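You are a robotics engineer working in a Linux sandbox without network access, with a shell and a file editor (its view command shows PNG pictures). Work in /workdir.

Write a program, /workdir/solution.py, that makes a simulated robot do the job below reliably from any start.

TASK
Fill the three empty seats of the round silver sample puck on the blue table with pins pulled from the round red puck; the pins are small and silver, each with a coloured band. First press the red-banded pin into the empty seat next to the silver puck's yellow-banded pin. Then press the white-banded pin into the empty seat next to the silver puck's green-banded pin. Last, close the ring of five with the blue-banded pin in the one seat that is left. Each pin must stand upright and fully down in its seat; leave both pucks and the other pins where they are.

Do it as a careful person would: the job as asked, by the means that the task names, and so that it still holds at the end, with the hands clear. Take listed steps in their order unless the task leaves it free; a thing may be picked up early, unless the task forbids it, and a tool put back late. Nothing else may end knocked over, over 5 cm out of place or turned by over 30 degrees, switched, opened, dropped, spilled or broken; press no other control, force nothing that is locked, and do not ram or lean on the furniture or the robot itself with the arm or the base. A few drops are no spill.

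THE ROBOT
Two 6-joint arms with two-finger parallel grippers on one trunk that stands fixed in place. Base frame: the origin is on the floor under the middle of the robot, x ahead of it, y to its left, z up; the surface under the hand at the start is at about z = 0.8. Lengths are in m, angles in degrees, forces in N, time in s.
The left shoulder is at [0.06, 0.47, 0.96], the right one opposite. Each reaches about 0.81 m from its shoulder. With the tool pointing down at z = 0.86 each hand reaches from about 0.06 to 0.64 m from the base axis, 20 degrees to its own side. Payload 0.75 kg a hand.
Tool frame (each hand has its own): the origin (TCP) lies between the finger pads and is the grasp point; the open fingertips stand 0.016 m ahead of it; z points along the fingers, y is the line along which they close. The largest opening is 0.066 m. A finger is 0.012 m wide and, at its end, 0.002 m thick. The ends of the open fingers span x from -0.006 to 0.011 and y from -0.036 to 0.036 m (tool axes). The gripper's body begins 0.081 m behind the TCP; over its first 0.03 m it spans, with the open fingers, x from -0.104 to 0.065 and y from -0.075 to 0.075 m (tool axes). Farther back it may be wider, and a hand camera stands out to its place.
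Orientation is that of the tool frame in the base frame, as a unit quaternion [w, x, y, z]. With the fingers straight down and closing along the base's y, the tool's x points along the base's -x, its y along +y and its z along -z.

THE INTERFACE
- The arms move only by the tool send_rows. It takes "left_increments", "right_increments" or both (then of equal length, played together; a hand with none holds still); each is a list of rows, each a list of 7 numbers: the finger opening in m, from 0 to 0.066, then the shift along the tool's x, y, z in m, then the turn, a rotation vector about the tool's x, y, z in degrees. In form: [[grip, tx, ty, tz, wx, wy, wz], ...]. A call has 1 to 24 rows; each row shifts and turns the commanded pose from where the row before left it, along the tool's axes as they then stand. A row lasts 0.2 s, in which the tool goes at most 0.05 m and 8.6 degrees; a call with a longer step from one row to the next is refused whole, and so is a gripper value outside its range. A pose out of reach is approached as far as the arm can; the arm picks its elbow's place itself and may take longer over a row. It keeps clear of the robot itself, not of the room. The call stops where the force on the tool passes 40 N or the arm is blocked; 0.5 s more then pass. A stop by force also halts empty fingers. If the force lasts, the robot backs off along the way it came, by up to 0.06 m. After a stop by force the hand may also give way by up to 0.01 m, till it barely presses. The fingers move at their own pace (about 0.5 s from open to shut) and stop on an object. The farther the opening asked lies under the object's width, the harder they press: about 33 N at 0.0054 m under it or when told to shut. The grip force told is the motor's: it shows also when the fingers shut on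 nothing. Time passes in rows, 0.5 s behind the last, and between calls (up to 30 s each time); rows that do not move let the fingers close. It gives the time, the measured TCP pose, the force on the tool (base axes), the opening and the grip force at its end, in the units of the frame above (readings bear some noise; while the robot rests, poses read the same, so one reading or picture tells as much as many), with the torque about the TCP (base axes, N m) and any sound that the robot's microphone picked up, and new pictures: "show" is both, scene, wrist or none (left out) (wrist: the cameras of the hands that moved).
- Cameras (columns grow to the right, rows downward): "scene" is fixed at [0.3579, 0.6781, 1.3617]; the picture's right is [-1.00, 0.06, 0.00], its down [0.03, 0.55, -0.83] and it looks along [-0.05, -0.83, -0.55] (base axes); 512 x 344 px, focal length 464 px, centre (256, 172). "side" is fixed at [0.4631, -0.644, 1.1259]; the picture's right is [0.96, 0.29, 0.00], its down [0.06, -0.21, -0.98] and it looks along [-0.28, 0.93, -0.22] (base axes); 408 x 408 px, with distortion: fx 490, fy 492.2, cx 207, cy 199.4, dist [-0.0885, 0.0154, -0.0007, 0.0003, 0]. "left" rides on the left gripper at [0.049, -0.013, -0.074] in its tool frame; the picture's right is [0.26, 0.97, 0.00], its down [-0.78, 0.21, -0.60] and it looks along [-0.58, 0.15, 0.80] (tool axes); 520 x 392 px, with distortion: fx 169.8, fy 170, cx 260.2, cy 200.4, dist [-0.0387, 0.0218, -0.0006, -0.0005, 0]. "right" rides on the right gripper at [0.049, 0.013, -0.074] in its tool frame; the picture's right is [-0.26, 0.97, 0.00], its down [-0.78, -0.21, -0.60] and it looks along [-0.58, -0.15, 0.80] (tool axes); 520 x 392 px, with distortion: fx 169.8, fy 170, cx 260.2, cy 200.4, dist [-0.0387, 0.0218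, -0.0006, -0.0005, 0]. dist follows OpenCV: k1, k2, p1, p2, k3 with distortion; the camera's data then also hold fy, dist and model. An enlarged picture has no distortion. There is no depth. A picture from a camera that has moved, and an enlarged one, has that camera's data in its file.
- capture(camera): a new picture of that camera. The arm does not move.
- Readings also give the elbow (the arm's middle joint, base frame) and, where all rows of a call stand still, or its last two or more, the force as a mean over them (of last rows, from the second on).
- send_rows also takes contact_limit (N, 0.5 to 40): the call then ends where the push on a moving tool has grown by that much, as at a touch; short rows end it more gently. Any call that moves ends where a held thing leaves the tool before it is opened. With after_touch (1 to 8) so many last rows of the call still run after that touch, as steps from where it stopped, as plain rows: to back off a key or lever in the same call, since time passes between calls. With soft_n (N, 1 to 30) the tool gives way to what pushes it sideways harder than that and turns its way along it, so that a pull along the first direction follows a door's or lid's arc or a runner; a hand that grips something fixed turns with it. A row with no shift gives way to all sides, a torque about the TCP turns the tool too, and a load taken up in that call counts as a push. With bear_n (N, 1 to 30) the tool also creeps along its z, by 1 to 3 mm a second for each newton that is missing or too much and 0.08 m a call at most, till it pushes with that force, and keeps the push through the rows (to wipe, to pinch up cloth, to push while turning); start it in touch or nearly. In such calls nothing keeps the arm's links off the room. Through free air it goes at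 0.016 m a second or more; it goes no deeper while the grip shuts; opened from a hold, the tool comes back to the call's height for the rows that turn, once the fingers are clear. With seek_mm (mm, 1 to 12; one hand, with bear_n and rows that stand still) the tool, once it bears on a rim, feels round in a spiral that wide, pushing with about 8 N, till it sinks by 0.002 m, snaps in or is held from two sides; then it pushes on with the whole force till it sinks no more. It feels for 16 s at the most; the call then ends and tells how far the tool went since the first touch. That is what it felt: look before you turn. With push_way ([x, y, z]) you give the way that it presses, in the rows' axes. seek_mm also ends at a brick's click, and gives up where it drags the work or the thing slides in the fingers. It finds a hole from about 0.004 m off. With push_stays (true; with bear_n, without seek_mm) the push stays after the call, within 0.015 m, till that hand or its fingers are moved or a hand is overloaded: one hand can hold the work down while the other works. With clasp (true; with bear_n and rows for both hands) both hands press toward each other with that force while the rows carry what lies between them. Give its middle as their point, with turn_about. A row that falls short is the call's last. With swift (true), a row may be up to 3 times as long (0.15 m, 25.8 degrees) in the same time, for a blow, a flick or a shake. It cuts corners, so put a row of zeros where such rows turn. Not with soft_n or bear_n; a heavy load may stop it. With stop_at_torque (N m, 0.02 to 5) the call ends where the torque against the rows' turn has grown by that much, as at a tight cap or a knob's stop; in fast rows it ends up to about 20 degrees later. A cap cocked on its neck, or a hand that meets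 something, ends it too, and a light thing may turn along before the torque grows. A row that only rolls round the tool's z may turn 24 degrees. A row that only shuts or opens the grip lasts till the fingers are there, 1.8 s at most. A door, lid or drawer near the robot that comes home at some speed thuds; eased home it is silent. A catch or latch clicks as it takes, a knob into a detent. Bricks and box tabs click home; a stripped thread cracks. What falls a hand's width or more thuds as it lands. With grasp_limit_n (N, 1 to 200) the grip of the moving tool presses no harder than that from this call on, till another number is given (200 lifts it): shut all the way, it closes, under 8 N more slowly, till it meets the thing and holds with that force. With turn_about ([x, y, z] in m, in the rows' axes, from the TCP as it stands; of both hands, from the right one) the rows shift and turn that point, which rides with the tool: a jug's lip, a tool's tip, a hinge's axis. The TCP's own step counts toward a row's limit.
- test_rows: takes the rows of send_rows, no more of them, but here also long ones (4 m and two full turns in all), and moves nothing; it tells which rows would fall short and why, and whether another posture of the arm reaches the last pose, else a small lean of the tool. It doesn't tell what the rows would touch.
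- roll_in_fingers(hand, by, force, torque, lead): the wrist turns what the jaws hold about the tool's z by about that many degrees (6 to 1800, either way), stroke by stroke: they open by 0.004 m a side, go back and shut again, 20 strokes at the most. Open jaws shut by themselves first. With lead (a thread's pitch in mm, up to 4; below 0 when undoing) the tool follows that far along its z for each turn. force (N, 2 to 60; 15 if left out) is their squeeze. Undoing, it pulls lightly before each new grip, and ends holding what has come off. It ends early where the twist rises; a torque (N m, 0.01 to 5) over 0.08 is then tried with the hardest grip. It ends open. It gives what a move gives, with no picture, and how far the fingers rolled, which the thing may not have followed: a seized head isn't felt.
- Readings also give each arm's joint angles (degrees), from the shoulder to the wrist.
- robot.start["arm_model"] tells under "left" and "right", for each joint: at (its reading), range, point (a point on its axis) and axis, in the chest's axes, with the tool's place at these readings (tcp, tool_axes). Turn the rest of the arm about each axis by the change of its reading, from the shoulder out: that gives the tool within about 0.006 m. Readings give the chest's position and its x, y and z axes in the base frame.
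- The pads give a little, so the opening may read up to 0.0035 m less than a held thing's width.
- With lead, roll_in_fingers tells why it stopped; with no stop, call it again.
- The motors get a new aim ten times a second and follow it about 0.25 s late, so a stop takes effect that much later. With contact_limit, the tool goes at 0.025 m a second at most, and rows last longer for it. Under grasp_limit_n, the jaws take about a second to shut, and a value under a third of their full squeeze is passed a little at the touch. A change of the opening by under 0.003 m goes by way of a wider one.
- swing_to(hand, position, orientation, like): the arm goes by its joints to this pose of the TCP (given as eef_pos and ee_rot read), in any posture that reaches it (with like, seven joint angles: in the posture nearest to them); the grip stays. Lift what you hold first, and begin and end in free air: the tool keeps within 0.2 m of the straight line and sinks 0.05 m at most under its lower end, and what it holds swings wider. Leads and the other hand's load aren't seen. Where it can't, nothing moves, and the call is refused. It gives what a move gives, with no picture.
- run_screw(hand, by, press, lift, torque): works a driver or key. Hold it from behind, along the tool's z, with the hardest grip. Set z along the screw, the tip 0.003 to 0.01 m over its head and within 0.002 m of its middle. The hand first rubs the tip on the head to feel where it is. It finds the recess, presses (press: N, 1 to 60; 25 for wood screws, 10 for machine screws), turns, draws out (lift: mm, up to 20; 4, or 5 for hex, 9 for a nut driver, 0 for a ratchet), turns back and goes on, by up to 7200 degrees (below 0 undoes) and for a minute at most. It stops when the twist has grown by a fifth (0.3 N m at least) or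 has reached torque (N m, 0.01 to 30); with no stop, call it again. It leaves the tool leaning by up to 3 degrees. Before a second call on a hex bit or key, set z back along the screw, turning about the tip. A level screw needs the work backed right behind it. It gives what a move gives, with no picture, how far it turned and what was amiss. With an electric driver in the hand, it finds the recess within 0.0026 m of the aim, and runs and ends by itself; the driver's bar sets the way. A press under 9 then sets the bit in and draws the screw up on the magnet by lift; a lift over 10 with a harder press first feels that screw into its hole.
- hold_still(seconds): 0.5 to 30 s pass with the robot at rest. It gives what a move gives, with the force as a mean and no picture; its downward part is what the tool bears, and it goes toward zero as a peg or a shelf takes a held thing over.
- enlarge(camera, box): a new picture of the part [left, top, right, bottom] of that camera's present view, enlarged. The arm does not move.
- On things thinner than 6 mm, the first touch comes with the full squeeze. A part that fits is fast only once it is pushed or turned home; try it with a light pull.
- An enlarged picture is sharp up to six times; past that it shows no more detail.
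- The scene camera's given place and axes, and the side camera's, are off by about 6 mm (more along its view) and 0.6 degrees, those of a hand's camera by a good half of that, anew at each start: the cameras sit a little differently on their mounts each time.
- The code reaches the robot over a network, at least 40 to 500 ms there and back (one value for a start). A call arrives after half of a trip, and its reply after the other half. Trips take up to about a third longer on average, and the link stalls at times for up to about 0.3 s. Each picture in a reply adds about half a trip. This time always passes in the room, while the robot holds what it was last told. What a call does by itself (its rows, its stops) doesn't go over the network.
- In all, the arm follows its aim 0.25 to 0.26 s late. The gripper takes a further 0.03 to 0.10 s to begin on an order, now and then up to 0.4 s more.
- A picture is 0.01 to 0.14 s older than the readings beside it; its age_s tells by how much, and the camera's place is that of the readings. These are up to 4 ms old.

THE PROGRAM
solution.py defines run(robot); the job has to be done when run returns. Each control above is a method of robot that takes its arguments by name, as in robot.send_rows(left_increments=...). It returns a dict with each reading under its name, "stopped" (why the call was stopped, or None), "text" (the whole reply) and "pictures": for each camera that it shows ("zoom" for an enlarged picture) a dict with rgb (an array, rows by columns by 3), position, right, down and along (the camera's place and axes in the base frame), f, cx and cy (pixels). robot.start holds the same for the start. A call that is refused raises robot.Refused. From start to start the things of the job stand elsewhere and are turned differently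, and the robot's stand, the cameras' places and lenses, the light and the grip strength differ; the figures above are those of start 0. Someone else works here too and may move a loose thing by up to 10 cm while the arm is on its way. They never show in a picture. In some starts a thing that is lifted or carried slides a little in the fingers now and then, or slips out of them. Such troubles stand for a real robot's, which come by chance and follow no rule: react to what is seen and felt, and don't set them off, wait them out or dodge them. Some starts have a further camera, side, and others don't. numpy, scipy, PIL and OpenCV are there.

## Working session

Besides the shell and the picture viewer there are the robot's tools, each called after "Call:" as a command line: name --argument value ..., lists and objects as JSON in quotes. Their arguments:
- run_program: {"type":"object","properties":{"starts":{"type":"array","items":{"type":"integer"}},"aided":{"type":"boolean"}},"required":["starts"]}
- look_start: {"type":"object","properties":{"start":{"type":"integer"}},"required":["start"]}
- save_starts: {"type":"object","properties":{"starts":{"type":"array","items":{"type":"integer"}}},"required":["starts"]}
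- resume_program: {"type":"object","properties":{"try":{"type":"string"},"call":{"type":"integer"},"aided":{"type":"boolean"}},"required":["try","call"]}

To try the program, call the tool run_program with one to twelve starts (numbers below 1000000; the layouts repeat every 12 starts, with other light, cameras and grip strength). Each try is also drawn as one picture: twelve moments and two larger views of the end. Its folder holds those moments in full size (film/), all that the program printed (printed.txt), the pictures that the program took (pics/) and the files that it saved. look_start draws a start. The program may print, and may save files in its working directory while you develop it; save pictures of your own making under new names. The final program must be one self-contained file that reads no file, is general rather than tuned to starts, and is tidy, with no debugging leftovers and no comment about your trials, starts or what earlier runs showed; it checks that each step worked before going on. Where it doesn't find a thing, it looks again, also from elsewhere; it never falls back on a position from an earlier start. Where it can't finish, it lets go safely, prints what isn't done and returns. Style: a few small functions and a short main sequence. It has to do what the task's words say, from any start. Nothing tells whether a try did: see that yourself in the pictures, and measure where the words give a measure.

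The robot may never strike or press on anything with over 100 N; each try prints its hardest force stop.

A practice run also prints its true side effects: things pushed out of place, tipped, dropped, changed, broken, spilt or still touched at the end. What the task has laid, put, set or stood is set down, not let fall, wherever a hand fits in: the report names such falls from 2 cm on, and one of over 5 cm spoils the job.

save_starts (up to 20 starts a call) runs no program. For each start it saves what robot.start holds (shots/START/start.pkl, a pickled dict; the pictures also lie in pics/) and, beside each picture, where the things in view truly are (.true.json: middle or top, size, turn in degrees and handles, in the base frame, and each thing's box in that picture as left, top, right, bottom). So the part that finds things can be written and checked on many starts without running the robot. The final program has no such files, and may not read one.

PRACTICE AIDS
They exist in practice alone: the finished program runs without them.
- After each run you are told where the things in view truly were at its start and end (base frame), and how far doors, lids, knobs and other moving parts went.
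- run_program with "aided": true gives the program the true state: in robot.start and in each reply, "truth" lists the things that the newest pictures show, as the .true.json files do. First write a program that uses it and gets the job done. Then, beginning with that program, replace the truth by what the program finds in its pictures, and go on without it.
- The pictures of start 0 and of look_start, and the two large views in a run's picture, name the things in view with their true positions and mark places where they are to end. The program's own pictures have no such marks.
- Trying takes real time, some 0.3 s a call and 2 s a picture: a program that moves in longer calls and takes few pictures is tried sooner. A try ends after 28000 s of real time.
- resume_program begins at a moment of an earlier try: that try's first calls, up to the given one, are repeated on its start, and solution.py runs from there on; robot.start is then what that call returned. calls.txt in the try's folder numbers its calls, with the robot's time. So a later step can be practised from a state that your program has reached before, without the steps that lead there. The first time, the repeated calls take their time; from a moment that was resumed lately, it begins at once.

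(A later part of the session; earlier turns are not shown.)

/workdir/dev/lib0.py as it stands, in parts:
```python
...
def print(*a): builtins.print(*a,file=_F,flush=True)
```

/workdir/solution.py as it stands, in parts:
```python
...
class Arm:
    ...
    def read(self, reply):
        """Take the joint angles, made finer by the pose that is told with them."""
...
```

View /tmp/m.png

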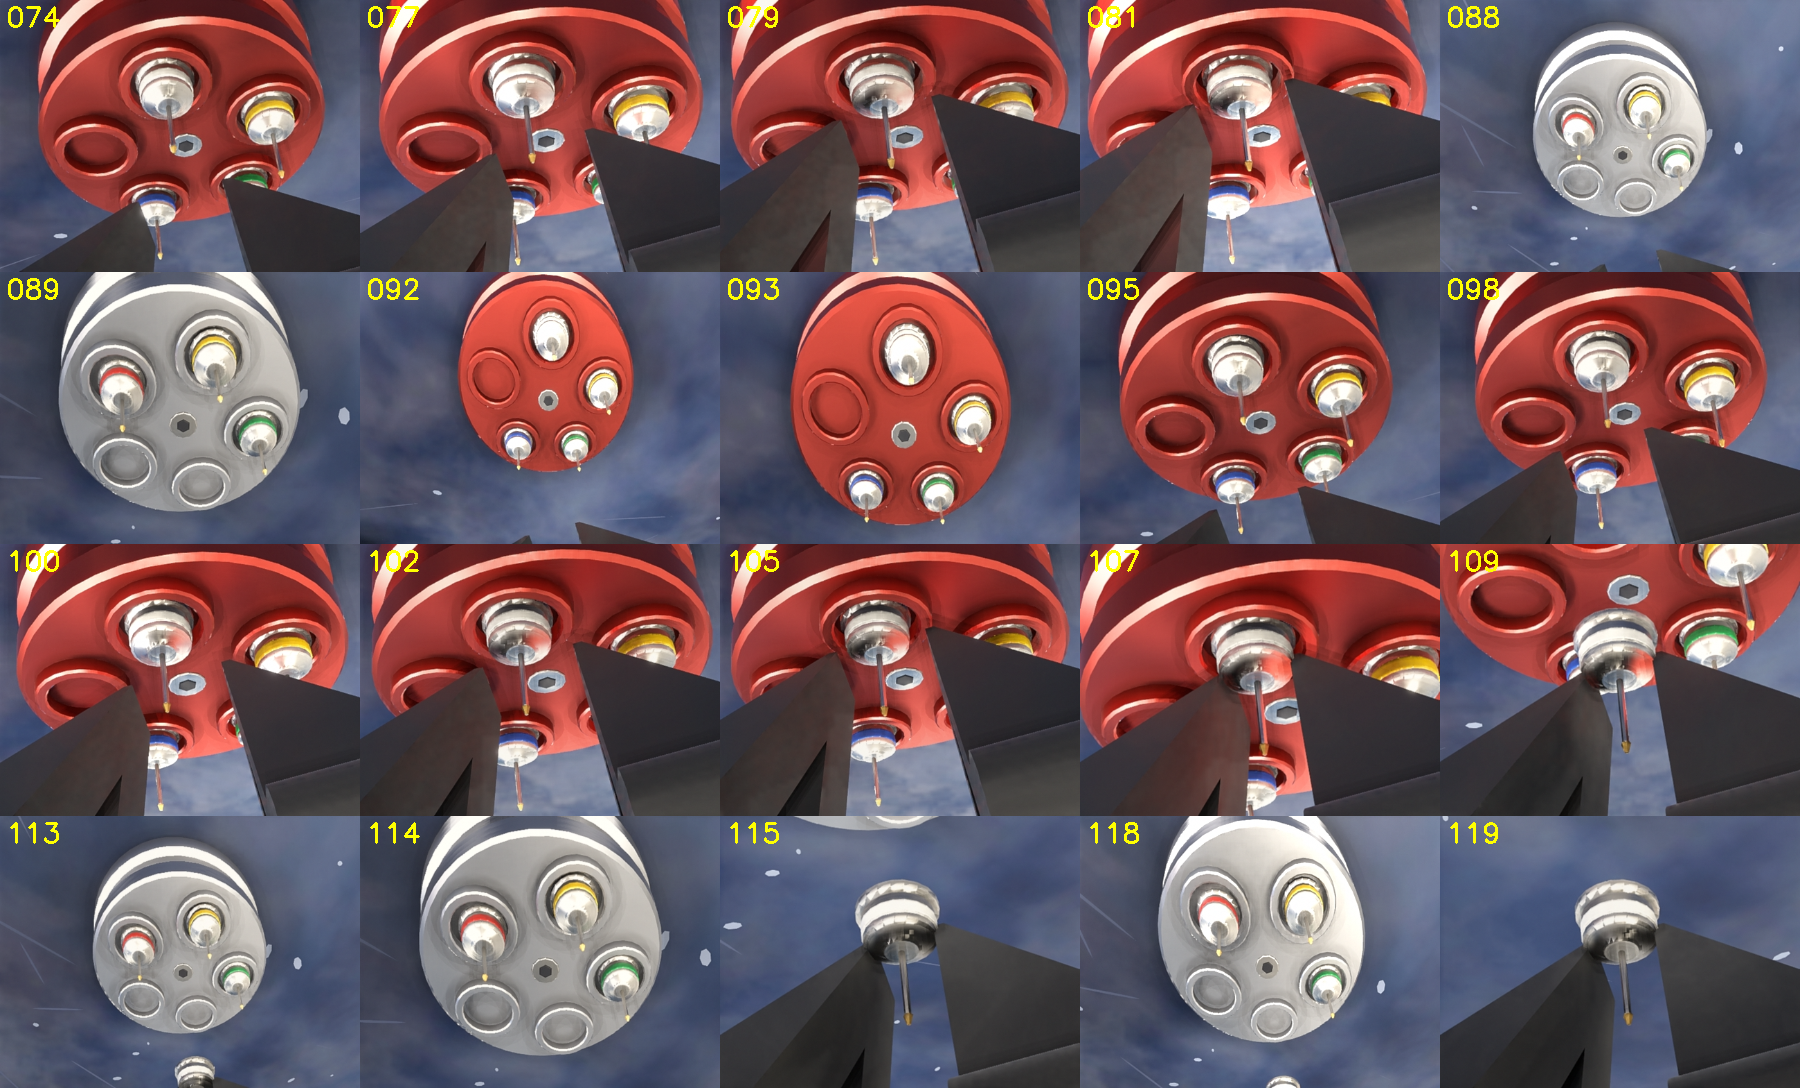

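Call:
run_program --starts '[2000,2001,2002,2003,2004,2005,2006,2007,2008,2009,2010,2011]'

```text
start 2000: the program ran to its end; ended at 242 s after 150 calls; force stops 0; side effects: none; picture: runs/039_start2000/film.png
truly, at the start (base frame, m): red sample pin middle [0.485, -0.165, 0.831], turned -90.0 degrees; seat of the silver sample puck top [0.5, 0.045, 0.822], turned 66.0 degrees; white sample pin middle [0.465, -0.151, 0.831], turned -90.0 degrees; seat of the silver sample puck top [0.539, 0.054, 0.822], turned 66.0 degrees; blue sample pin middle [0.505, -0.151, 0.831], turned -90.0 degrees; seat of the silver sample puck top [0.523, 0.035, 0.822], turned 66.0 degrees; yellow sample pin middle [0.502, 0.07, 0.831], turned 66.0 degrees; yellow sample pin middle [0.473, -0.127, 0.831], turned -90.0 degrees; green sample pin middle [0.526, 0.075, 0.831], turned 66.0 degrees; silver sample puck middle [0.518, 0.056, 0.812], turned 66.0 degrees; green sample pin middle [0.497, -0.127, 0.831], turned -90.0 degrees; red sample puck middle [0.485, -0.144, 0.812], turned -90.0 degrees; tool head middle [0.705, -0.204, 0.825], turned 147.0 degrees
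truly, at the end (base frame, m): red sample pin middle [0.5, 0.045, 0.831], turned -107.0 degrees; seat of the silver sample puck top [0.5, 0.045, 0.822], turned 66.0 degrees; white sample pin middle [0.538, 0.052, 0.831], turned -52.0 degrees; seat of the silver sample puck top [0.539, 0.053, 0.822], turned 66.0 degrees; blue sample pin middle [0.522, 0.035, 0.831], turned -58.0 degrees; seat of the silver sample puck top [0.522, 0.035, 0.822], turned 66.0 degrees; x-ray lamp middle [0.663, -0.5, 0.885], turned -90.0 degrees; yellow sample pin middle [0.471, -0.126, 0.831], turned -91.0 degrees; red sample puck middle [0.484, -0.143, 0.812], turned -91.0 degrees; right shutter lamp middle [0.649, -0.576, 0.885], turned -90.0 degrees; green sample pin middle [0.496, -0.126, 0.831], turned -91.0 degrees
truly, parts that move: right shutter button slides from 0 (shut) to 3 (open) mm: -0 at the start, -0 to -0 on the way, -0 at the end; left shutter button slides from 0 (shut) to 3 (open) mm: -0 at the start, -0 to -0 on the way, -0 at the end; scan button slides from 0 (shut) to 3 (open) mm: -0 at the start, -0 to -0 on the way, -0 at the end; x-ray off button slides from 0 (shut) to 3 (open) mm: -0 at the start, -0 to -0 on the way, -0 at the end

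start 2001: the program ran to its end; ended at 231 s after 142 calls; force stops 0; side effects: none; picture: runs/039_start2001/film.png
truly, at the start (base frame, m): red sample pin middle [0.385, -0.301, 0.831], turned -90.0 degrees; seat of the silver sample puck top [0.451, -0.194, 0.822], turned -174.0 degrees; white sample pin middle [0.365, -0.287, 0.831], turned -90.0 degrees; seat of the silver sample puck top [0.424, -0.164, 0.822], turned -174.0 degrees; blue sample pin middle [0.405, -0.287, 0.831], turned -90.0 degrees; seat of the silver sample puck top [0.449, -0.169, 0.822], turned -174.0 degrees; yellow sample pin middle [0.373, -0.263, 0.831], turned -90.0 degrees; green sample pin middle [0.397, -0.263, 0.831], turned -90.0 degrees; red sample puck middle [0.385, -0.28, 0.812], turned -90.0 degrees; x-ray lamp middle [0.563, -0.55, 0.885], turned -90.0 degrees; left shutter lamp middle [0.602, -0.473, 0.885], turned -90.0 degrees; green sample pin middle [0.412, -0.185, 0.831], turned -174.0 degrees; silver sample puck middle [0.433, -0.183, 0.812], turned -174.0 degrees; yellow sample pin middle [0.429, -0.204, 0.831], turned -174.0 degrees; right shutter lamp middle [0.549, -0.626, 0.885], turned -90.0 degrees; left mirror knob middle [0.69, -0.488, 1.039], turned to 0.0 degrees (shut -150.0, open 150.0)
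truly, at the end (base frame, m): red sample pin middle [0.45, -0.192, 0.831], turned -78.0 degrees; seat of the silver sample puck top [0.45, -0.192, 0.822], turned -174.0 degrees; white sample pin middle [0.423, -0.162, 0.831], turned -83.0 degrees; seat of the silver sample puck top [0.423, -0.162, 0.822], turned -174.0 degrees; blue sample pin middle [0.447, -0.168, 0.831], turned -80.0 degrees; seat of the silver sample puck top [0.448, -0.167, 0.822], turned -174.0 degrees; yellow sample pin middle [0.374, -0.264, 0.831], turned -92.0 degrees; red sample puck middle [0.386, -0.282, 0.812], turned -92.0 degrees; green sample pin middle [0.399, -0.265, 0.831], turned -92.0 degrees; x-ray lamp middle [0.563, -0.55, 0.885], turned -90.0 degrees; yellow sample pin middle [0.428, -0.202, 0.831], turned -174.0 degrees; green sample pin middle [0.411, -0.184, 0.831], turned -174.0 degrees; left shutter lamp middle [0.602, -0.473, 0.885], turned -90.0 degrees; right shutter lamp middle [0.549, -0.626, 0.885], turned -90.0 degrees; silver sample puck middle [0.432, -0.182, 0.812], turned -174.0 degrees; left mirror knob middle [0.69, -0.488, 1.039], turned to 0.0 degrees (shut -150.0, open 150.0)
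truly, parts that move: left mirror knob turns from -150 (shut) to 150 (open) degrees: 0 at the start, 0 to 0 on the way, 0 at the end; scan button slides from 0 (shut) to 3 (open) mm: -0 at the start, -0 to -0 on the way, -0 at the end; right shutter button slides from 0 (shut) to 3 (open) mm: -0 at the start, -0 to -0 on the way, -0 at the end; left shutter button slides from 0 (shut) to 3 (open) mm: -0 at the start, -0 to -0 on the way, -0 at the end

start 2002: the program ran to its end; ended at 251 s after 150 calls; force stops 0; side effects: none; picture: runs/039_start2002/film.png
truly, at the start (base frame, m): red sample pin middle [0.457, -0.121, 0.831], turned -90.0 degrees; seat of the silver sample puck top [0.397, 0.057, 0.822], turned 126.0 degrees; white sample pin middle [0.437, -0.106, 0.831], turned -90.0 degrees; seat of the silver sample puck top [0.409, 0.095, 0.822], turned 126.0 degrees; blue sample pin middle [0.477, -0.106, 0.831], turned -90.0 degrees; seat of the silver sample puck top [0.417, 0.071, 0.822], turned 126.0 degrees; green sample pin middle [0.385, 0.095, 0.831], turned 126.0 degrees; yellow sample pin middle [0.377, 0.072, 0.831], turned 126.0 degrees; silver sample puck middle [0.397, 0.078, 0.812], turned 126.0 degrees; yellow sample pin middle [0.445, -0.083, 0.831], turned -90.0 degrees; green sample pin middle [0.469, -0.083, 0.831], turned -90.0 degrees; red sample puck middle [0.457, -0.1, 0.812], turned -90.0 degrees; tool head middle [0.605, -0.254, 0.825], turned 147.0 degrees; x-ray off button middle [0.738, 0.12, 0.863], slid to -0.0 (shut 0.0, open 0.003); x-ray start button middle [0.738, 0.21, 0.863], slid to -0.0 (shut 0.0, open 0.003); left shutter button middle [0.738, 0.03, 0.863], slid to -0.0 (shut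 0.0, open 0.003)
truly, at the end (base frame, m): red sample pin middle [0.397, 0.055, 0.831], turned -73.0 degrees; seat of the silver sample puck top [0.396, 0.056, 0.822], turned 125.0 degrees; white sample pin middle [0.409, 0.093, 0.831], turned -19.0 degrees; seat of the silver sample puck top [0.409, 0.094, 0.822], turned 125.0 degrees; blue sample pin middle [0.416, 0.071, 0.831], turned -71.0 degrees; seat of the silver sample puck top [0.417, 0.07, 0.822], turned 125.0 degrees; x-ray lamp middle [0.564, -0.55, 0.885], turned -90.0 degrees; left shutter lamp middle [0.602, -0.473, 0.885], turned -90.0 degrees; right shutter lamp middle [0.549, -0.626, 0.885], turned -90.0 degrees; left mirror knob middle [0.69, -0.487, 1.039], turned to 0.0 degrees (shut -150.0, open 150.0); green sample pin middle [0.385, 0.094, 0.831], turned 125.0 degrees; yellow sample pin middle [0.377, 0.071, 0.831], turned 125.0 degrees
truly, parts that move: x-ray off button slides from 0 (shut) to 3 (open) mm: -0 at the start, -0 to -0 on the way, -0 at the end; x-ray start button slides from 0 (shut) to 3 (open) mm: -0 at the start, -0 to -0 on the way, -0 at the end; left shutter button slides from 0 (shut) to 3 (open) mm: -0 at the start, -0 to -0 on the way, -0 at the end; scan button slides from 0 (shut) to 3 (open) mm: -0 at the start, -0 to -0 on the way, -0 at the end; right shutter button slides from 0 (shut) to 3 (open) mm: -0 at the start, -0 to -0 on the way, -0 at the end; left mirror knob turns from -150 (shut) to 150 (open) degrees: 0 at the start, 0 to 0 on the way, 0 at the end

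start 2003: the program ran to its end; ended at 276 s after 150 calls; force stops 0; side effects: none; picture: runs/039_start2003/film.png
truly, at the start (base frame, m): red sample pin middle [0.435, -0.001, 0.831], turned -90.0 degrees; seat of the silver sample puck top [0.443, 0.224, 0.822], turned 22.0 degrees; white sample pin middle [0.415, 0.013, 0.831], turned -90.0 degrees; seat of the silver sample puck top [0.477, 0.203, 0.822], turned 22.0 degrees; blue sample pin middle [0.455, 0.013, 0.831], turned -90.0 degrees; seat of the silver sample puck top [0.452, 0.201, 0.822], turned 22.0 degrees; yellow sample pin middle [0.423, 0.037, 0.831], turned -90.0 degrees; green sample pin middle [0.447, 0.037, 0.831], turned -90.0 degrees; red sample puck middle [0.435, 0.02, 0.812], turned -90.0 degrees; yellow sample pin middle [0.462, 0.24, 0.831], turned 22.0 degrees; green sample pin middle [0.482, 0.227, 0.831], turned 22.0 degrees; silver sample puck middle [0.463, 0.219, 0.812], turned 22.0 degrees; tool head middle [0.655, -0.204, 0.825], turned 147.0 degrees; spray bottle trigger middle [0.447, 0.154, 0.661], turned to -0.0 degrees (shut 0.0, open 20.0)
truly, at the end (base frame, m): red sample pin middle [0.443, 0.222, 0.831], turned -68.0 degrees; seat of the silver sample puck top [0.443, 0.222, 0.822], turned 23.0 degrees; white sample pin middle [0.477, 0.202, 0.831], turned -67.0 degrees; seat of the silver sample puck top [0.477, 0.202, 0.822], turned 23.0 degrees; blue sample pin middle [0.453, 0.2, 0.831], turned -70.0 degrees; seat of the silver sample puck top [0.453, 0.199, 0.822], turned 23.0 degrees; yellow sample pin middle [0.462, 0.238, 0.831], turned 23.0 degrees; green sample pin middle [0.483, 0.226, 0.831], turned 23.0 degrees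; silver sample puck middle [0.463, 0.218, 0.812], turned 23.0 degrees; x-ray lamp middle [0.613, -0.5, 0.885], turned -90.0 degrees; right shutter lamp middle [0.599, -0.576, 0.885], turned -90.0 degrees; left shutter lamp middle [0.652, -0.423, 0.885], turned -90.0 degrees; yellow cable tag middle [0.431, -0.748, 0.825], turned to 0.0 degrees (shut -70.0, open 70.0)
truly, parts that move: spray bottle trigger turns from 0 (shut) to 20 (open) degrees: -0 at the start, -0 to -0 on the way, -0 at the end; yellow cable tag turns from -70 (shut) to 70 (open) degrees: 0 at the start, 0 to 0 on the way, 0 at the end; table top drawer slides from 0 (shut) to 340 (open) mm: 0 at the start, 0 to 0 on the way, 0 at the end; x-ray start button slides from 0 (shut) to 3 (open) mm: -0 at the start, -0 to -0 on the way, -0 at the end; x-ray off button slides from 0 (shut) to 3 (open) mm: -0 at the start, -0 to -0 on the way, -0 at the end; right shutter button slides from 0 (shut) to 3 (open) mm: -0 at the start, -0 to -0 on the way, -0 at the end; left shutter button slides from 0 (shut) to 3 (open) mm: -0 at the start, -0 to -0 on the way, -0 at the end

start 2004: the program ran to its end; ended at 281 s after 152 calls; force stops 0; side effects: none; picture: runs/039_start2004/film.png
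truly, at the start (base frame, m): red sample pin middle [0.37, -0.071, 0.831], turned -90.0 degrees; seat of the silver sample puck top [0.456, 0.213, 0.822], turned -90.0 degrees; white sample pin middle [0.35, -0.057, 0.831], turned -90.0 degrees; seat of the silver sample puck top [0.424, 0.189, 0.822], turned -90.0 degrees; blue sample pin middle [0.39, -0.057, 0.831], turned -90.0 degrees; seat of the silver sample puck top [0.432, 0.213, 0.822], turned -90.0 degrees; yellow sample pin middle [0.358, -0.033, 0.831], turned -90.0 degrees; green sample pin middle [0.382, -0.033, 0.831], turned -90.0 degrees; red sample puck middle [0.37, -0.05, 0.812], turned -90.0 degrees; green sample pin middle [0.444, 0.175, 0.831], turned -90.0 degrees; yellow sample pin middle [0.464, 0.189, 0.831], turned -90.0 degrees; silver sample puck middle [0.444, 0.196, 0.812], turned -90.0 degrees
truly, at the end (base frame, m): red sample pin middle [0.455, 0.215, 0.831], turned -64.0 degrees; seat of the silver sample puck top [0.456, 0.215, 0.822], turned -90.0 degrees; white sample pin middle [0.424, 0.192, 0.831], turned -70.0 degrees; seat of the silver sample puck top [0.424, 0.191, 0.822], turned -90.0 degrees; blue sample pin middle [0.432, 0.214, 0.831], turned -62.0 degrees; seat of the silver sample puck top [0.431, 0.215, 0.822], turned -90.0 degrees; silver sample puck middle [0.444, 0.198, 0.812], turned -90.0 degrees; green sample pin middle [0.444, 0.177, 0.831], turned -90.0 degrees; yellow sample pin middle [0.464, 0.191, 0.831], turned -90.0 degrees; x-ray lamp middle [0.613, -0.5, 0.885], turned -90.0 degrees; right shutter lamp middle [0.599, -0.576, 0.885], turned -90.0 degrees; left shutter lamp middle [0.652, -0.423, 0.885], turned -90.0 degrees
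truly, parts that move: cream cable tag turns from -70 (shut) to 70 (open) degrees: -0 at the start, -0 to -0 on the way, -0 at the end; yellow cable tag turns from -70 (shut) to 70 (open) degrees: 0 at the start, 0 to 0 on the way, 0 at the end; x-ray start button slides from 0 (shut) to 3 (open) mm: -0 at the start, -0 to -0 on the way, -0 at the end; table top drawer slides from 0 (shut) to 340 (open) mm: 0 at the start, 0 to 0 on the way, 0 at the end; x-ray off button slides from 0 (shut) to 3 (open) mm: -0 at the start, -0 to -0 on the way, -0 at the end; left shutter button slides from 0 (shut) to 3 (open) mm: -0 at the start, -0 to -0 on the way, -0 at the end; right shutter button slides from 0 (shut) to 3 (open) mm: -0 at the start, -0 to -0 on the way, -0 at the end; scan button slides from 0 (shut) to 3 (open) mm: -0 at the start, -0 to -0 on the way, -0 at the end

start 2005: the program ran to its end; ended at 237 s after 157 calls; force stops 0; side effects: none; picture: runs/039_start2005/film.png
truly, at the start (base frame, m): red sample pin middle [0.485, -0.082, 0.831], turned -90.0 degrees; seat of the silver sample puck top [0.559, 0.055, 0.822], turned -23.0 degrees; white sample pin middle [0.465, -0.067, 0.831], turned -90.0 degrees; seat of the silver sample puck top [0.568, 0.016, 0.822], turned -23.0 degrees; blue sample pin middle [0.505, -0.067, 0.831], turned -90.0 degrees; seat of the silver sample puck top [0.55, 0.032, 0.822], turned -23.0 degrees; yellow sample pin middle [0.473, -0.044, 0.831], turned -90.0 degrees; green sample pin middle [0.497, -0.044, 0.831], turned -90.0 degrees; red sample puck middle [0.485, -0.061, 0.812], turned -90.0 degrees; yellow sample pin middle [0.584, 0.053, 0.831], turned -23.0 degrees; silver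 sample puck middle [0.57, 0.037, 0.812], turned -23.0 degrees; green sample pin middle [0.589, 0.029, 0.831], turned -23.0 degrees
truly, at the end (base frame, m): red sample pin middle [0.558, 0.057, 0.831], turned -117.0 degrees; seat of the silver sample puck top [0.558, 0.057, 0.822], turned -22.0 degrees; white sample pin middle [0.567, 0.019, 0.831], turned -91.0 degrees; seat of the silver sample puck top [0.567, 0.018, 0.822], turned -22.0 degrees; blue sample pin middle [0.549, 0.035, 0.831], turned -41.0 degrees; seat of the silver sample puck top [0.549, 0.034, 0.822], turned -22.0 degrees; x-ray lamp middle [0.664, -0.55, 0.885], turned -90.0 degrees
truly, parts that move: x-ray off button slides from 0 (shut) to 3 (open) mm: -0 at the start, -0 to -0 on the way, -0 at the end; left shutter button slides from 0 (shut) to 3 (open) mm: -0 at the start, -0 to -0 on the way, -0 at the end; x-ray start button slides from 0 (shut) to 3 (open) mm: -0 at the start, -0 to -0 on the way, -0 at the end; right shutter button slides from 0 (shut) to 3 (open) mm: -0 at the start, -0 to -0 on the way, -0 at the end; scan button slides from 0 (shut) to 3 (open) mm: -0 at the start, -0 to -0 on the way, -0 at the end

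start 2006: the program ran to its end; ended at 359 s after 172 calls; force stops 0; side effects: none; picture: runs/039_start2006/film.png
truly, at the start (base frame, m): red sample pin middle [0.385, -0.163, 0.831], turned -90.0 degrees; seat of the silver sample puck top [0.401, 0.146, 0.822], turned -127.0 degrees; white sample pin middle [0.365, -0.148, 0.831], turned -90.0 degrees; seat of the silver sample puck top [0.361, 0.147, 0.822], turned -127.0 degrees; blue sample pin middle [0.405, -0.148, 0.831], turned -90.0 degrees; seat of the silver sample puck top [0.381, 0.161, 0.822], turned -127.0 degrees; yellow sample pin middle [0.373, -0.125, 0.831], turned -90.0 degrees; green sample pin middle [0.368, 0.123, 0.831], turned -127.0 degrees; yellow sample pin middle [0.393, 0.123, 0.831], turned -127.0 degrees; green sample pin middle [0.397, -0.125, 0.831], turned -90.0 degrees; red sample puck middle [0.385, -0.142, 0.812], turned -90.0 degrees; silver sample puck middle [0.381, 0.14, 0.812], turned -127.0 degrees; tool head middle [0.605, -0.254, 0.825], turned 147.0 degrees; x-ray off button middle [0.738, 0.12, 0.863], slid to -0.0 (shut 0.0, open 0.003); scan button middle [0.738, -0.15, 0.863], slid to -0.0 (shut 0.0, open 0.003); left shutter button middle [0.738, 0.03, 0.863], slid to -0.0 (shut 0.0, open 0.003)
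truly, at the end (base frame, m): red sample pin middle [0.403, 0.147, 0.831], turned -95.0 degrees; seat of the silver sample puck top [0.402, 0.147, 0.822], turned -128.0 degrees; white sample pin middle [0.362, 0.149, 0.831], turned -124.0 degrees; seat of the silver sample puck top [0.362, 0.149, 0.822], turned -128.0 degrees; blue sample pin middle [0.383, 0.162, 0.831], turned -155.0 degrees; seat of the silver sample puck top [0.383, 0.162, 0.822], turned -128.0 degrees; x-ray lamp middle [0.564, -0.55, 0.885], turned -90.0 degrees; left shutter lamp middle [0.602, -0.473, 0.885], turned -90.0 degrees; red sample puck middle [0.385, -0.143, 0.812], turned -91.0 degrees; yellow sample pin middle [0.373, -0.126, 0.831], turned -91.0 degrees; green sample pin middle [0.369, 0.125, 0.831], turned -128.0 degrees; green sample pin middle [0.397, -0.126, 0.831], turned -91.0 degrees; silver sample puck middle [0.382, 0.141, 0.812], turned -128.0 degrees; yellow sample pin middle [0.393, 0.124, 0.831], turned -128.0 degrees; left mirror knob middle [0.69, -0.487, 1.039], turned to 0.0 degrees (shut -150.0, open 150.0)
truly, parts that move: x-ray off button slides from 0 (shut) to 3 (open) mm: -0 at the start, -0 to -0 on the way, -0 at the end; scan button slides from 0 (shut) to 3 (open) mm: -0 at the start, -0 to -0 on the way, -0 at the end; left shutter button slides from 0 (shut) to 3 (open) mm: -0 at the start, -0 to -0 on the way, -0 at the end; right shutter button slides from 0 (shut) to 3 (open) mm: -0 at the start, -0 to -0 on the way, -0 at the end; x-ray start button slides from 0 (shut) to 3 (open) mm: -0 at the start, -0 to -0 on the way, -0 at the end; table top drawer slides from 0 (shut) to 340 (open) mm: 0 at the start, 0 to 0 on the way, 0 at the end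; left mirror knob turns from -150 (shut) to 150 (open) degrees: 0 at the start, 0 to 0 on the way, 0 at the end

start 2007: the program ran to its end; ended at 302 s after 148 calls; force stops 0; side effects: none; picture: runs/039_start2007/film.png
truly, at the start (base frame, m): red sample pin middle [0.385, -0.32, 0.831], turned -90.0 degrees; seat of the silver sample puck top [0.532, -0.059, 0.822], turned -94.0 degrees; white sample pin middle [0.365, -0.306, 0.831], turned -90.0 degrees; seat of the silver sample puck top [0.498, -0.08, 0.822], turned -94.0 degrees; blue sample pin middle [0.405, -0.306, 0.831], turned -90.0 degrees; seat of the silver sample puck top [0.507, -0.057, 0.822], turned -94.0 degrees; yellow sample pin middle [0.373, -0.282, 0.831], turned -90.0 degrees; green sample pin middle [0.397, -0.282, 0.831], turned -90.0 degrees; red sample puck middle [0.385, -0.299, 0.812], turned -90.0 degrees; green sample pin middle [0.516, -0.096, 0.831], turned -94.0 degrees; silver sample puck middle [0.518, -0.075, 0.812], turned -94.0 degrees; yellow sample pin middle [0.537, -0.083, 0.831], turned -94.0 degrees; tool head middle [0.605, -0.304, 0.825], turned 147.0 degrees; left shutter lamp middle [0.602, -0.523, 0.885], turned -90.0 degrees
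truly, at the end (base frame, m): red sample pin middle [0.529, -0.06, 0.831], turned -83.0 degrees; seat of the silver sample puck top [0.53, -0.06, 0.822], turned -92.0 degrees; white sample pin middle [0.497, -0.081, 0.831], turned -76.0 degrees; seat of the silver sample puck top [0.496, -0.082, 0.822], turned -92.0 degrees; blue sample pin middle [0.505, -0.059, 0.831], turned -77.0 degrees; seat of the silver sample puck top [0.505, -0.059, 0.822], turned -92.0 degrees; yellow sample pin middle [0.373, -0.28, 0.831], turned -93.0 degrees; red sample puck middle [0.385, -0.298, 0.812], turned -93.0 degrees; green sample pin middle [0.398, -0.281, 0.831], turned -93.0 degrees; left shutter lamp middle [0.602, -0.523, 0.885], turned -90.0 degrees; right shutter lamp middle [0.548, -0.676, 0.885], turned -90.0 degrees; left mirror knob middle [0.69, -0.538, 1.039], turned to 0.0 degrees (shut -150.0, open 150.0); tool head middle [0.605, -0.304, 0.825], turned 147.0 degrees
truly, parts that move: right shutter button slides from 0 (shut) to 3 (open) mm: -0 at the start, -0 to -0 on the way, -0 at the end; scan button slides from 0 (shut) to 3 (open) mm: -0 at the start, -0 to -0 on the way, -0 at the end; left shutter button slides from 0 (shut) to 3 (open) mm: -0 at the start, -0 to -0 on the way, -0 at the end; x-ray off button slides from 0 (shut) to 3 (open) mm: -0 at the start, -0 to -0 on the way, -0 at the end; cold stream switch turns from 0 (shut) to 90 (open) degrees: 90 at the start, 90 to 90 on the way, 90 at the end; left mirror knob turns from -150 (shut) to 150 (open) degrees: 0 at the start, 0 to 0 on the way, 0 at the end

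start 2008: the program ran to its end; ended at 253 s after 140 calls; force stops 0; side effects: none; picture: runs/039_start2008/film.png
truly, at the start (base frame, m): red sample pin middle [0.435, 0.046, 0.831], turned -90.0 degrees; seat of the silver sample puck top [0.4, 0.173, 0.822], turned 26.0 degrees; white sample pin middle [0.415, 0.061, 0.831], turned -90.0 degrees; seat of the silver sample puck top [0.435, 0.154, 0.822], turned 26.0 degrees; blue sample pin middle [0.455, 0.061, 0.831], turned -90.0 degrees; seat of the silver sample puck top [0.411, 0.151, 0.822], turned 26.0 degrees; yellow sample pin middle [0.423, 0.084, 0.831], turned -90.0 degrees; red sample puck middle [0.435, 0.067, 0.812], turned -90.0 degrees; green sample pin middle [0.447, 0.084, 0.831], turned -90.0 degrees; yellow sample pin middle [0.418, 0.19, 0.831], turned 26.0 degrees; silver sample puck middle [0.421, 0.169, 0.812], turned 26.0 degrees; green sample pin middle [0.44, 0.178, 0.831], turned 26.0 degrees; tool head middle [0.655, -0.254, 0.825], turned 147.0 degrees
truly, at the end (base frame, m): red sample pin middle [0.4, 0.173, 0.831], turned -58.0 degrees; seat of the silver sample puck top [0.399, 0.173, 0.822], turned 25.0 degrees; white sample pin middle [0.434, 0.154, 0.831], turned -57.0 degrees; seat of the silver sample puck top [0.434, 0.154, 0.822], turned 25.0 degrees; blue sample pin middle [0.41, 0.151, 0.831], turned -92.0 degrees; seat of the silver sample puck top [0.41, 0.151, 0.822], turned 25.0 degrees; yellow sample pin middle [0.417, 0.19, 0.831], turned 25.0 degrees; green sample pin middle [0.439, 0.178, 0.831], turned 25.0 degrees; silver sample puck middle [0.42, 0.169, 0.812], turned 25.0 degrees; x-ray lamp middle [0.614, -0.55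, 0.885], turned -90.0 degrees; left shutter lamp middle [0.652, -0.473, 0.885], turned -90.0 degrees; right shutter lamp middle [0.599, -0.626, 0.885], turned -90.0 degrees; yellow sample pin middle [0.427, 0.09, 0.831], turned -97.0 degrees
truly, parts that move: table top drawer slides from 0 (shut) to 340 (open) mm: 0 at the start, 0 to 0 on the way, 0 at the end; x-ray start button slides from 0 (shut) to 3 (open) mm: -0 at the start, -0 to -0 on the way, -0 at the end; x-ray off button slides from 0 (shut) to 3 (open) mm: -0 at the start, -0 to -0 on the way, -0 at the end; left shutter button slides from 0 (shut) to 3 (open) mm: -0 at the start, -0 to -0 on the way, -0 at the end; right shutter button slides from 0 (shut) to 3 (open) mm: -0 at the start, -0 to -0 on the way, -0 at the end

start 2009: the program ran to its end; ended at 277 s after 154 calls; force stops 0; side effects: none; picture: runs/039_start2009/film.png
truly, at the start (base frame, m): red sample pin middle [0.485, 0.033, 0.831], turned -90.0 degrees; seat of the silver sample puck top [0.483, 0.245, 0.822], turned 100.0 degrees; white sample pin middle [0.465, 0.048, 0.831], turned -90.0 degrees; seat of the silver sample puck top [0.511, 0.274, 0.822], turned 100.0 degrees; blue sample pin middle [0.505, 0.048, 0.831], turned -90.0 degrees; seat of the silver sample puck top [0.507, 0.249, 0.822], turned 100.0 degrees; yellow sample pin middle [0.473, 0.071, 0.831], turned -90.0 degrees; red sample puck middle [0.485, 0.054, 0.812], turned -90.0 degrees; green sample pin middle [0.497, 0.071, 0.831], turned -90.0 degrees; yellow sample pin middle [0.471, 0.267, 0.831], turned 100.0 degrees; green sample pin middle [0.489, 0.285, 0.831], turned 100.0 degrees; silver sample puck middle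 [0.492, 0.264, 0.812], turned 100.0 degrees; tool head middle [0.705, -0.254, 0.825], turned 147.0 degrees
truly, at the end (base frame, m): red sample pin middle [0.482, 0.245, 0.831], turned -69.0 degrees; seat of the silver sample puck top [0.482, 0.245, 0.822], turned 99.0 degrees; white sample pin middle [0.509, 0.273, 0.831], turned -61.0 degrees; seat of the silver sample puck top [0.51, 0.273, 0.822], turned 99.0 degrees; blue sample pin middle [0.506, 0.249, 0.831], turned -67.0 degrees; seat of the silver sample puck top [0.506, 0.249, 0.822], turned 99.0 degrees; yellow sample pin middle [0.471, 0.267, 0.831], turned 99.0 degrees; green sample pin middle [0.488, 0.284, 0.831], turned 99.0 degrees; silver sample puck middle [0.491, 0.263, 0.812], turned 99.0 degrees; x-ray lamp middle [0.664, -0.55, 0.885], turned -90.0 degrees
truly, parts that move: table top drawer slides from 0 (shut) to 340 (open) mm: 0 at the start, 0 to 0 on the way, 0 at the end; x-ray start button slides from 0 (shut) to 3 (open) mm: -0 at the start, -0 to -0 on the way, -0 at the end; x-ray off button slides from 0 (shut) to 3 (open) mm: -0 at the start, -0 to -0 on the way, -0 at the end; left shutter button slides from 0 (shut) to 3 (open) mm: -0 at the start, -0 to -0 on the way, -0 at the end; right shutter button slides from 0 (shut) to 3 (open) mm: -0 at the start, -0 to -0 on the way, -0 at the end

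start 2010: the program ran to its end; ended at 233 s after 142 calls; force stops 0; side effects: none; picture: runs/039_start2010/film.png
truly, at the start (base frame, m): red sample pin middle [0.385, -0.207, 0.831], turned -90.0 degrees; seat of the silver sample puck top [0.415, -0.028, 0.822], turned 81.0 degrees; white sample pin middle [0.365, -0.193, 0.831], turned -90.0 degrees; seat of the silver sample puck top [0.451, -0.01, 0.822], turned 81.0 degrees; blue sample pin middle [0.405, -0.193, 0.831], turned -90.0 degrees; seat of the silver sample puck top [0.44, -0.032, 0.822], turned 81.0 degrees; yellow sample pin middle [0.411, -0.004, 0.831], turned 81.0 degrees; green sample pin middle [0.433, 0.008, 0.831], turned 81.0 degrees; silver sample puck middle [0.43, -0.013, 0.812], turned 81.0 degrees; yellow sample pin middle [0.373, -0.169, 0.831], turned -90.0 degrees; green sample pin middle [0.397, -0.169, 0.831], turned -90.0 degrees; red sample puck middle [0.385, -0.186, 0.812], turned -90.0 degrees; tool head middle [0.605, -0.304, 0.825], turned 147.0 degrees; x-ray off button middle [0.738, 0.07, 0.863], slid to -0.0 (shut 0.0, open 0.003); left shutter button middle [0.738, -0.02, 0.863], slid to -0.0 (shut 0.0, open 0.003); x-ray start button middle [0.738, 0.16, 0.863], slid to -0.0 (shut 0.0, open 0.003)
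truly, at the end (base frame, m): red sample pin middle [0.416, -0.028, 0.831], turned -73.0 degrees; seat of the silver sample puck top [0.415, -0.028, 0.822], turned 81.0 degrees; white sample pin middle [0.451, -0.01, 0.831], turned -80.0 degrees; seat of the silver sample puck top [0.451, -0.01, 0.822], turned 81.0 degrees; blue sample pin middle [0.44, -0.032, 0.831], turned -88.0 degrees; seat of the silver sample puck top [0.439, -0.032, 0.822], turned 81.0 degrees; yellow sample pin middle [0.371, -0.17, 0.831], turned -89.0 degrees; red sample puck middle [0.384, -0.187, 0.812], turned -89.0 degrees; green sample pin middle [0.396, -0.17, 0.831], turned -89.0 degrees; left shutter lamp middle [0.602, -0.523, 0.885], turned -90.0 degrees; right shutter lamp middle [0.548, -0.676, 0.885], turned -90.0 degrees; left mirror knob middle [0.69, -0.538, 1.039], turned to 0.0 degrees (shut -150.0, open 150.0); tool head middle [0.605, -0.304, 0.825], turned 147.0 degrees
truly, parts that move: x-ray off button slides from 0 (shut) to 3 (open) mm: -0 at the start, -0 to -0 on the way, -0 at the end; left shutter button slides from 0 (shut) to 3 (open) mm: -0 at the start, -0 to -0 on the way, -0 at the end; x-ray start button slides from 0 (shut) to 3 (open) mm: -0 at the start, -0 to -0 on the way, -0 at the end; right shutter button slides from 0 (shut) to 3 (open) mm: -0 at the start, -0 to -0 on the way, -0 at the end; scan button slides from 0 (shut) to 3 (open) mm: -0 at the start, -0 to -0 on the way, -0 at the end; left mirror knob turns from -150 (shut) to 150 (open) degrees: 0 at the start, 0 to 0 on the way, 0 at the end

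start 2011: the program ran to its end; ended at 311 s after 196 calls; force stops 2, the hardest at 40 N; side effects: none; picture: runs/039_start2011/film.png
truly, at the start (base frame, m): red sample pin middle [0.613, -0.171, 0.831], turned -90.0 degrees; seat of the silver sample puck top [0.519, 0.098, 0.822], turned -10.0 degrees; white sample pin middle [0.593, -0.156, 0.831], turned -90.0 degrees; seat of the silver sample puck top [0.537, 0.062, 0.822], turned -10.0 degrees; blue sample pin middle [0.633, -0.156, 0.831], turned -90.0 degrees; seat of the silver sample puck top [0.515, 0.074, 0.822], turned -10.0 degrees; cream cable tag middle [0.468, -0.854, 0.834], turned to -0.0 degrees (shut -70.0, open 70.0); yellow sample pin middle [0.544, 0.101, 0.831], turned -10.0 degrees; yellow cable tag middle [0.481, -0.848, 0.825], turned to 0.0 degrees (shut -70.0, open 70.0); silver sample puck middle [0.534, 0.083, 0.812], turned -10.0 degrees; green sample pin middle [0.555, 0.079, 0.831], turned -10.0 degrees; ring lid middle [0.479, -1.018, 1.005], turned -90.0 degrees; right shutter lamp middle [0.649, -0.676, 0.885], turned -90.0 degrees; spot lamp lead middle [0.649, -0.791, 0.883]; x-ray lamp middle [0.664, -0.6, 0.885], turned -90.0 degrees; small spot lamp middle [0.698, -0.815, 0.943], turned -90.0 degrees
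truly, at the end (base frame, m): red sample pin middle [0.52, 0.095, 0.831], turned -110.0 degrees; seat of the silver sample puck top [0.52, 0.095, 0.822], turned -11.0 degrees; white sample pin middle [0.537, 0.059, 0.831], turned -55.0 degrees; seat of the silver sample puck top [0.537, 0.059, 0.822], turned -11.0 degrees; blue sample pin middle [0.516, 0.071, 0.831], turned -52.0 degrees; seat of the silver sample puck top [0.515, 0.071, 0.822], turned -11.0 degrees
truly, parts that move: cream cable tag turns from -70 (shut) to 70 (open) degrees: -0 at the start, -0 to -0 on the way, -0 at the end; yellow cable tag turns from -70 (shut) to 70 (open) degrees: 0 at the start, 0 to 0 on the way, 0 at the end; right shutter button slides from 0 (shut) to 3 (open) mm: -0 at the start, -0 to -0 on the way, -0 at the end; left shutter button slides from 0 (shut) to 3 (open) mm: -0 at the start, -0 to -0 on the way, -0 at the end; x-ray off button slides from 0 (shut) to 3 (open) mm: -0 at the start, -0 to -0 on the way, -0 at the end; x-ray start button slides from 0 (shut) to 3 (open) mm: -0 at the start, -0 to -0 on the way, -0 at the end; cold stream switch turns from 0 (shut) to 90 (open) degrees: 90 at the start, 90 to 90 on the way, 90 at the end
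```

```bash
cd /workdir && cmp solution.py dev/final_038.py && echo same && wc -l solution.py && python3 -c "import ast;ast.parse(open('solution.py').read());print('parses')" && grep -nE "truth|dbg|open\(|imwrite|pickle" solution.py; ls runs | tail -30; ls runs/039_2011* 2>/dev/null | head -30
```

```text
same
1135 solution.py
parses
036_start43
036_start45
037_start14
037_start38
037_start50
037_start55
038_start100
038_start101
038_start102
038_start103
038_start104
038_start105
038_start106
038_start107
038_start108
038_start109
038_start110
038_start111
039_start2000
039_start2001
039_start2002
039_start2003
039_start2004
039_start2005
039_start2006
039_start2007
039_start2008
039_start2009
039_start2010
039_start2011
```

```bash
cd /workdir && ls runs/039_start2011 runs/039_start2011/film; ls runs/039_start2011/pics | tail -8; cat runs/039_start2011/printed.txt | tail -40; grep -n -i -E "stop|force" runs/039_start2011/calls.txt | head; wc -l runs/039_start2011/calls.txt; head -5 runs/039_start2011/calls.txt
```

```text
runs/039_start2011:
calls.txt
film
film.png
pics
printed.txt
solution.py

runs/039_start2011/film:
00_0s.png
01_11s.png
02_40s.png
03_59s.png
04_84s.png
05_101s.png
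06_131s.png
07_151s.png
08_190s.png
09_223s.png
10_277s.png
11_311s.png
218_zoom.json
218_zoom.png
220_zoom.json
220_zoom.png
226_zoom.json
226_zoom.png
227_zoom.json
227_zoom.png
196 runs/039_start2011/calls.txt
1 0.2 s capture
2 0.8 s capture
3 4.9 s send_rows
4 10.7 s send_rows
5 12.5 s send_rows
```

```bash
cd /workdir && python3 -c "
from PIL import Image
import glob
for d in sorted(glob.glob('runs/039_*')):
    print(d, Image.open(d+'/film.png').size, open(d+'/printed.txt').read().strip()[-200:])
import json
ims=[]
for d in sorted(glob.glob('runs/039_*')):
    z=sorted(glob.glob(d+'/pics/*_zoom.png'))[-1]
    ims.append((d,Image.open(z).convert('RGB')))
from PIL import ImageDraw
W,H=480,380
S=Image.new('RGB',(W*4,H*3))
for i,(d,im) in enumerate(ims):
    im=im.copy(); im.thumbnail((W,H)); ImageDraw.Draw(im).text((4,4),d,fill=(255,255,0))
    S.paste(im,((i%4)*W,(i//4)*H))
S.save('/tmp/last039.png')
"
```

```text
runs/039_start2000 (1280, 1000) 
runs/039_start2001 (1280, 1000) 
runs/039_start2002 (1280, 1000) 
runs/039_start2003 (1280, 1000) 
runs/039_start2004 (1280, 1000) 
runs/039_start2005 (1280, 1000) 
runs/039_start2006 (1280, 1000) 
runs/039_start2007 (1280, 1000) 
runs/039_start2008 (1280, 1000) 
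runs/039_start2009 (1280, 1000) 
runs/039_start2010 (1280, 1000) 
runs/039_start2011 (1280, 1000) 
```

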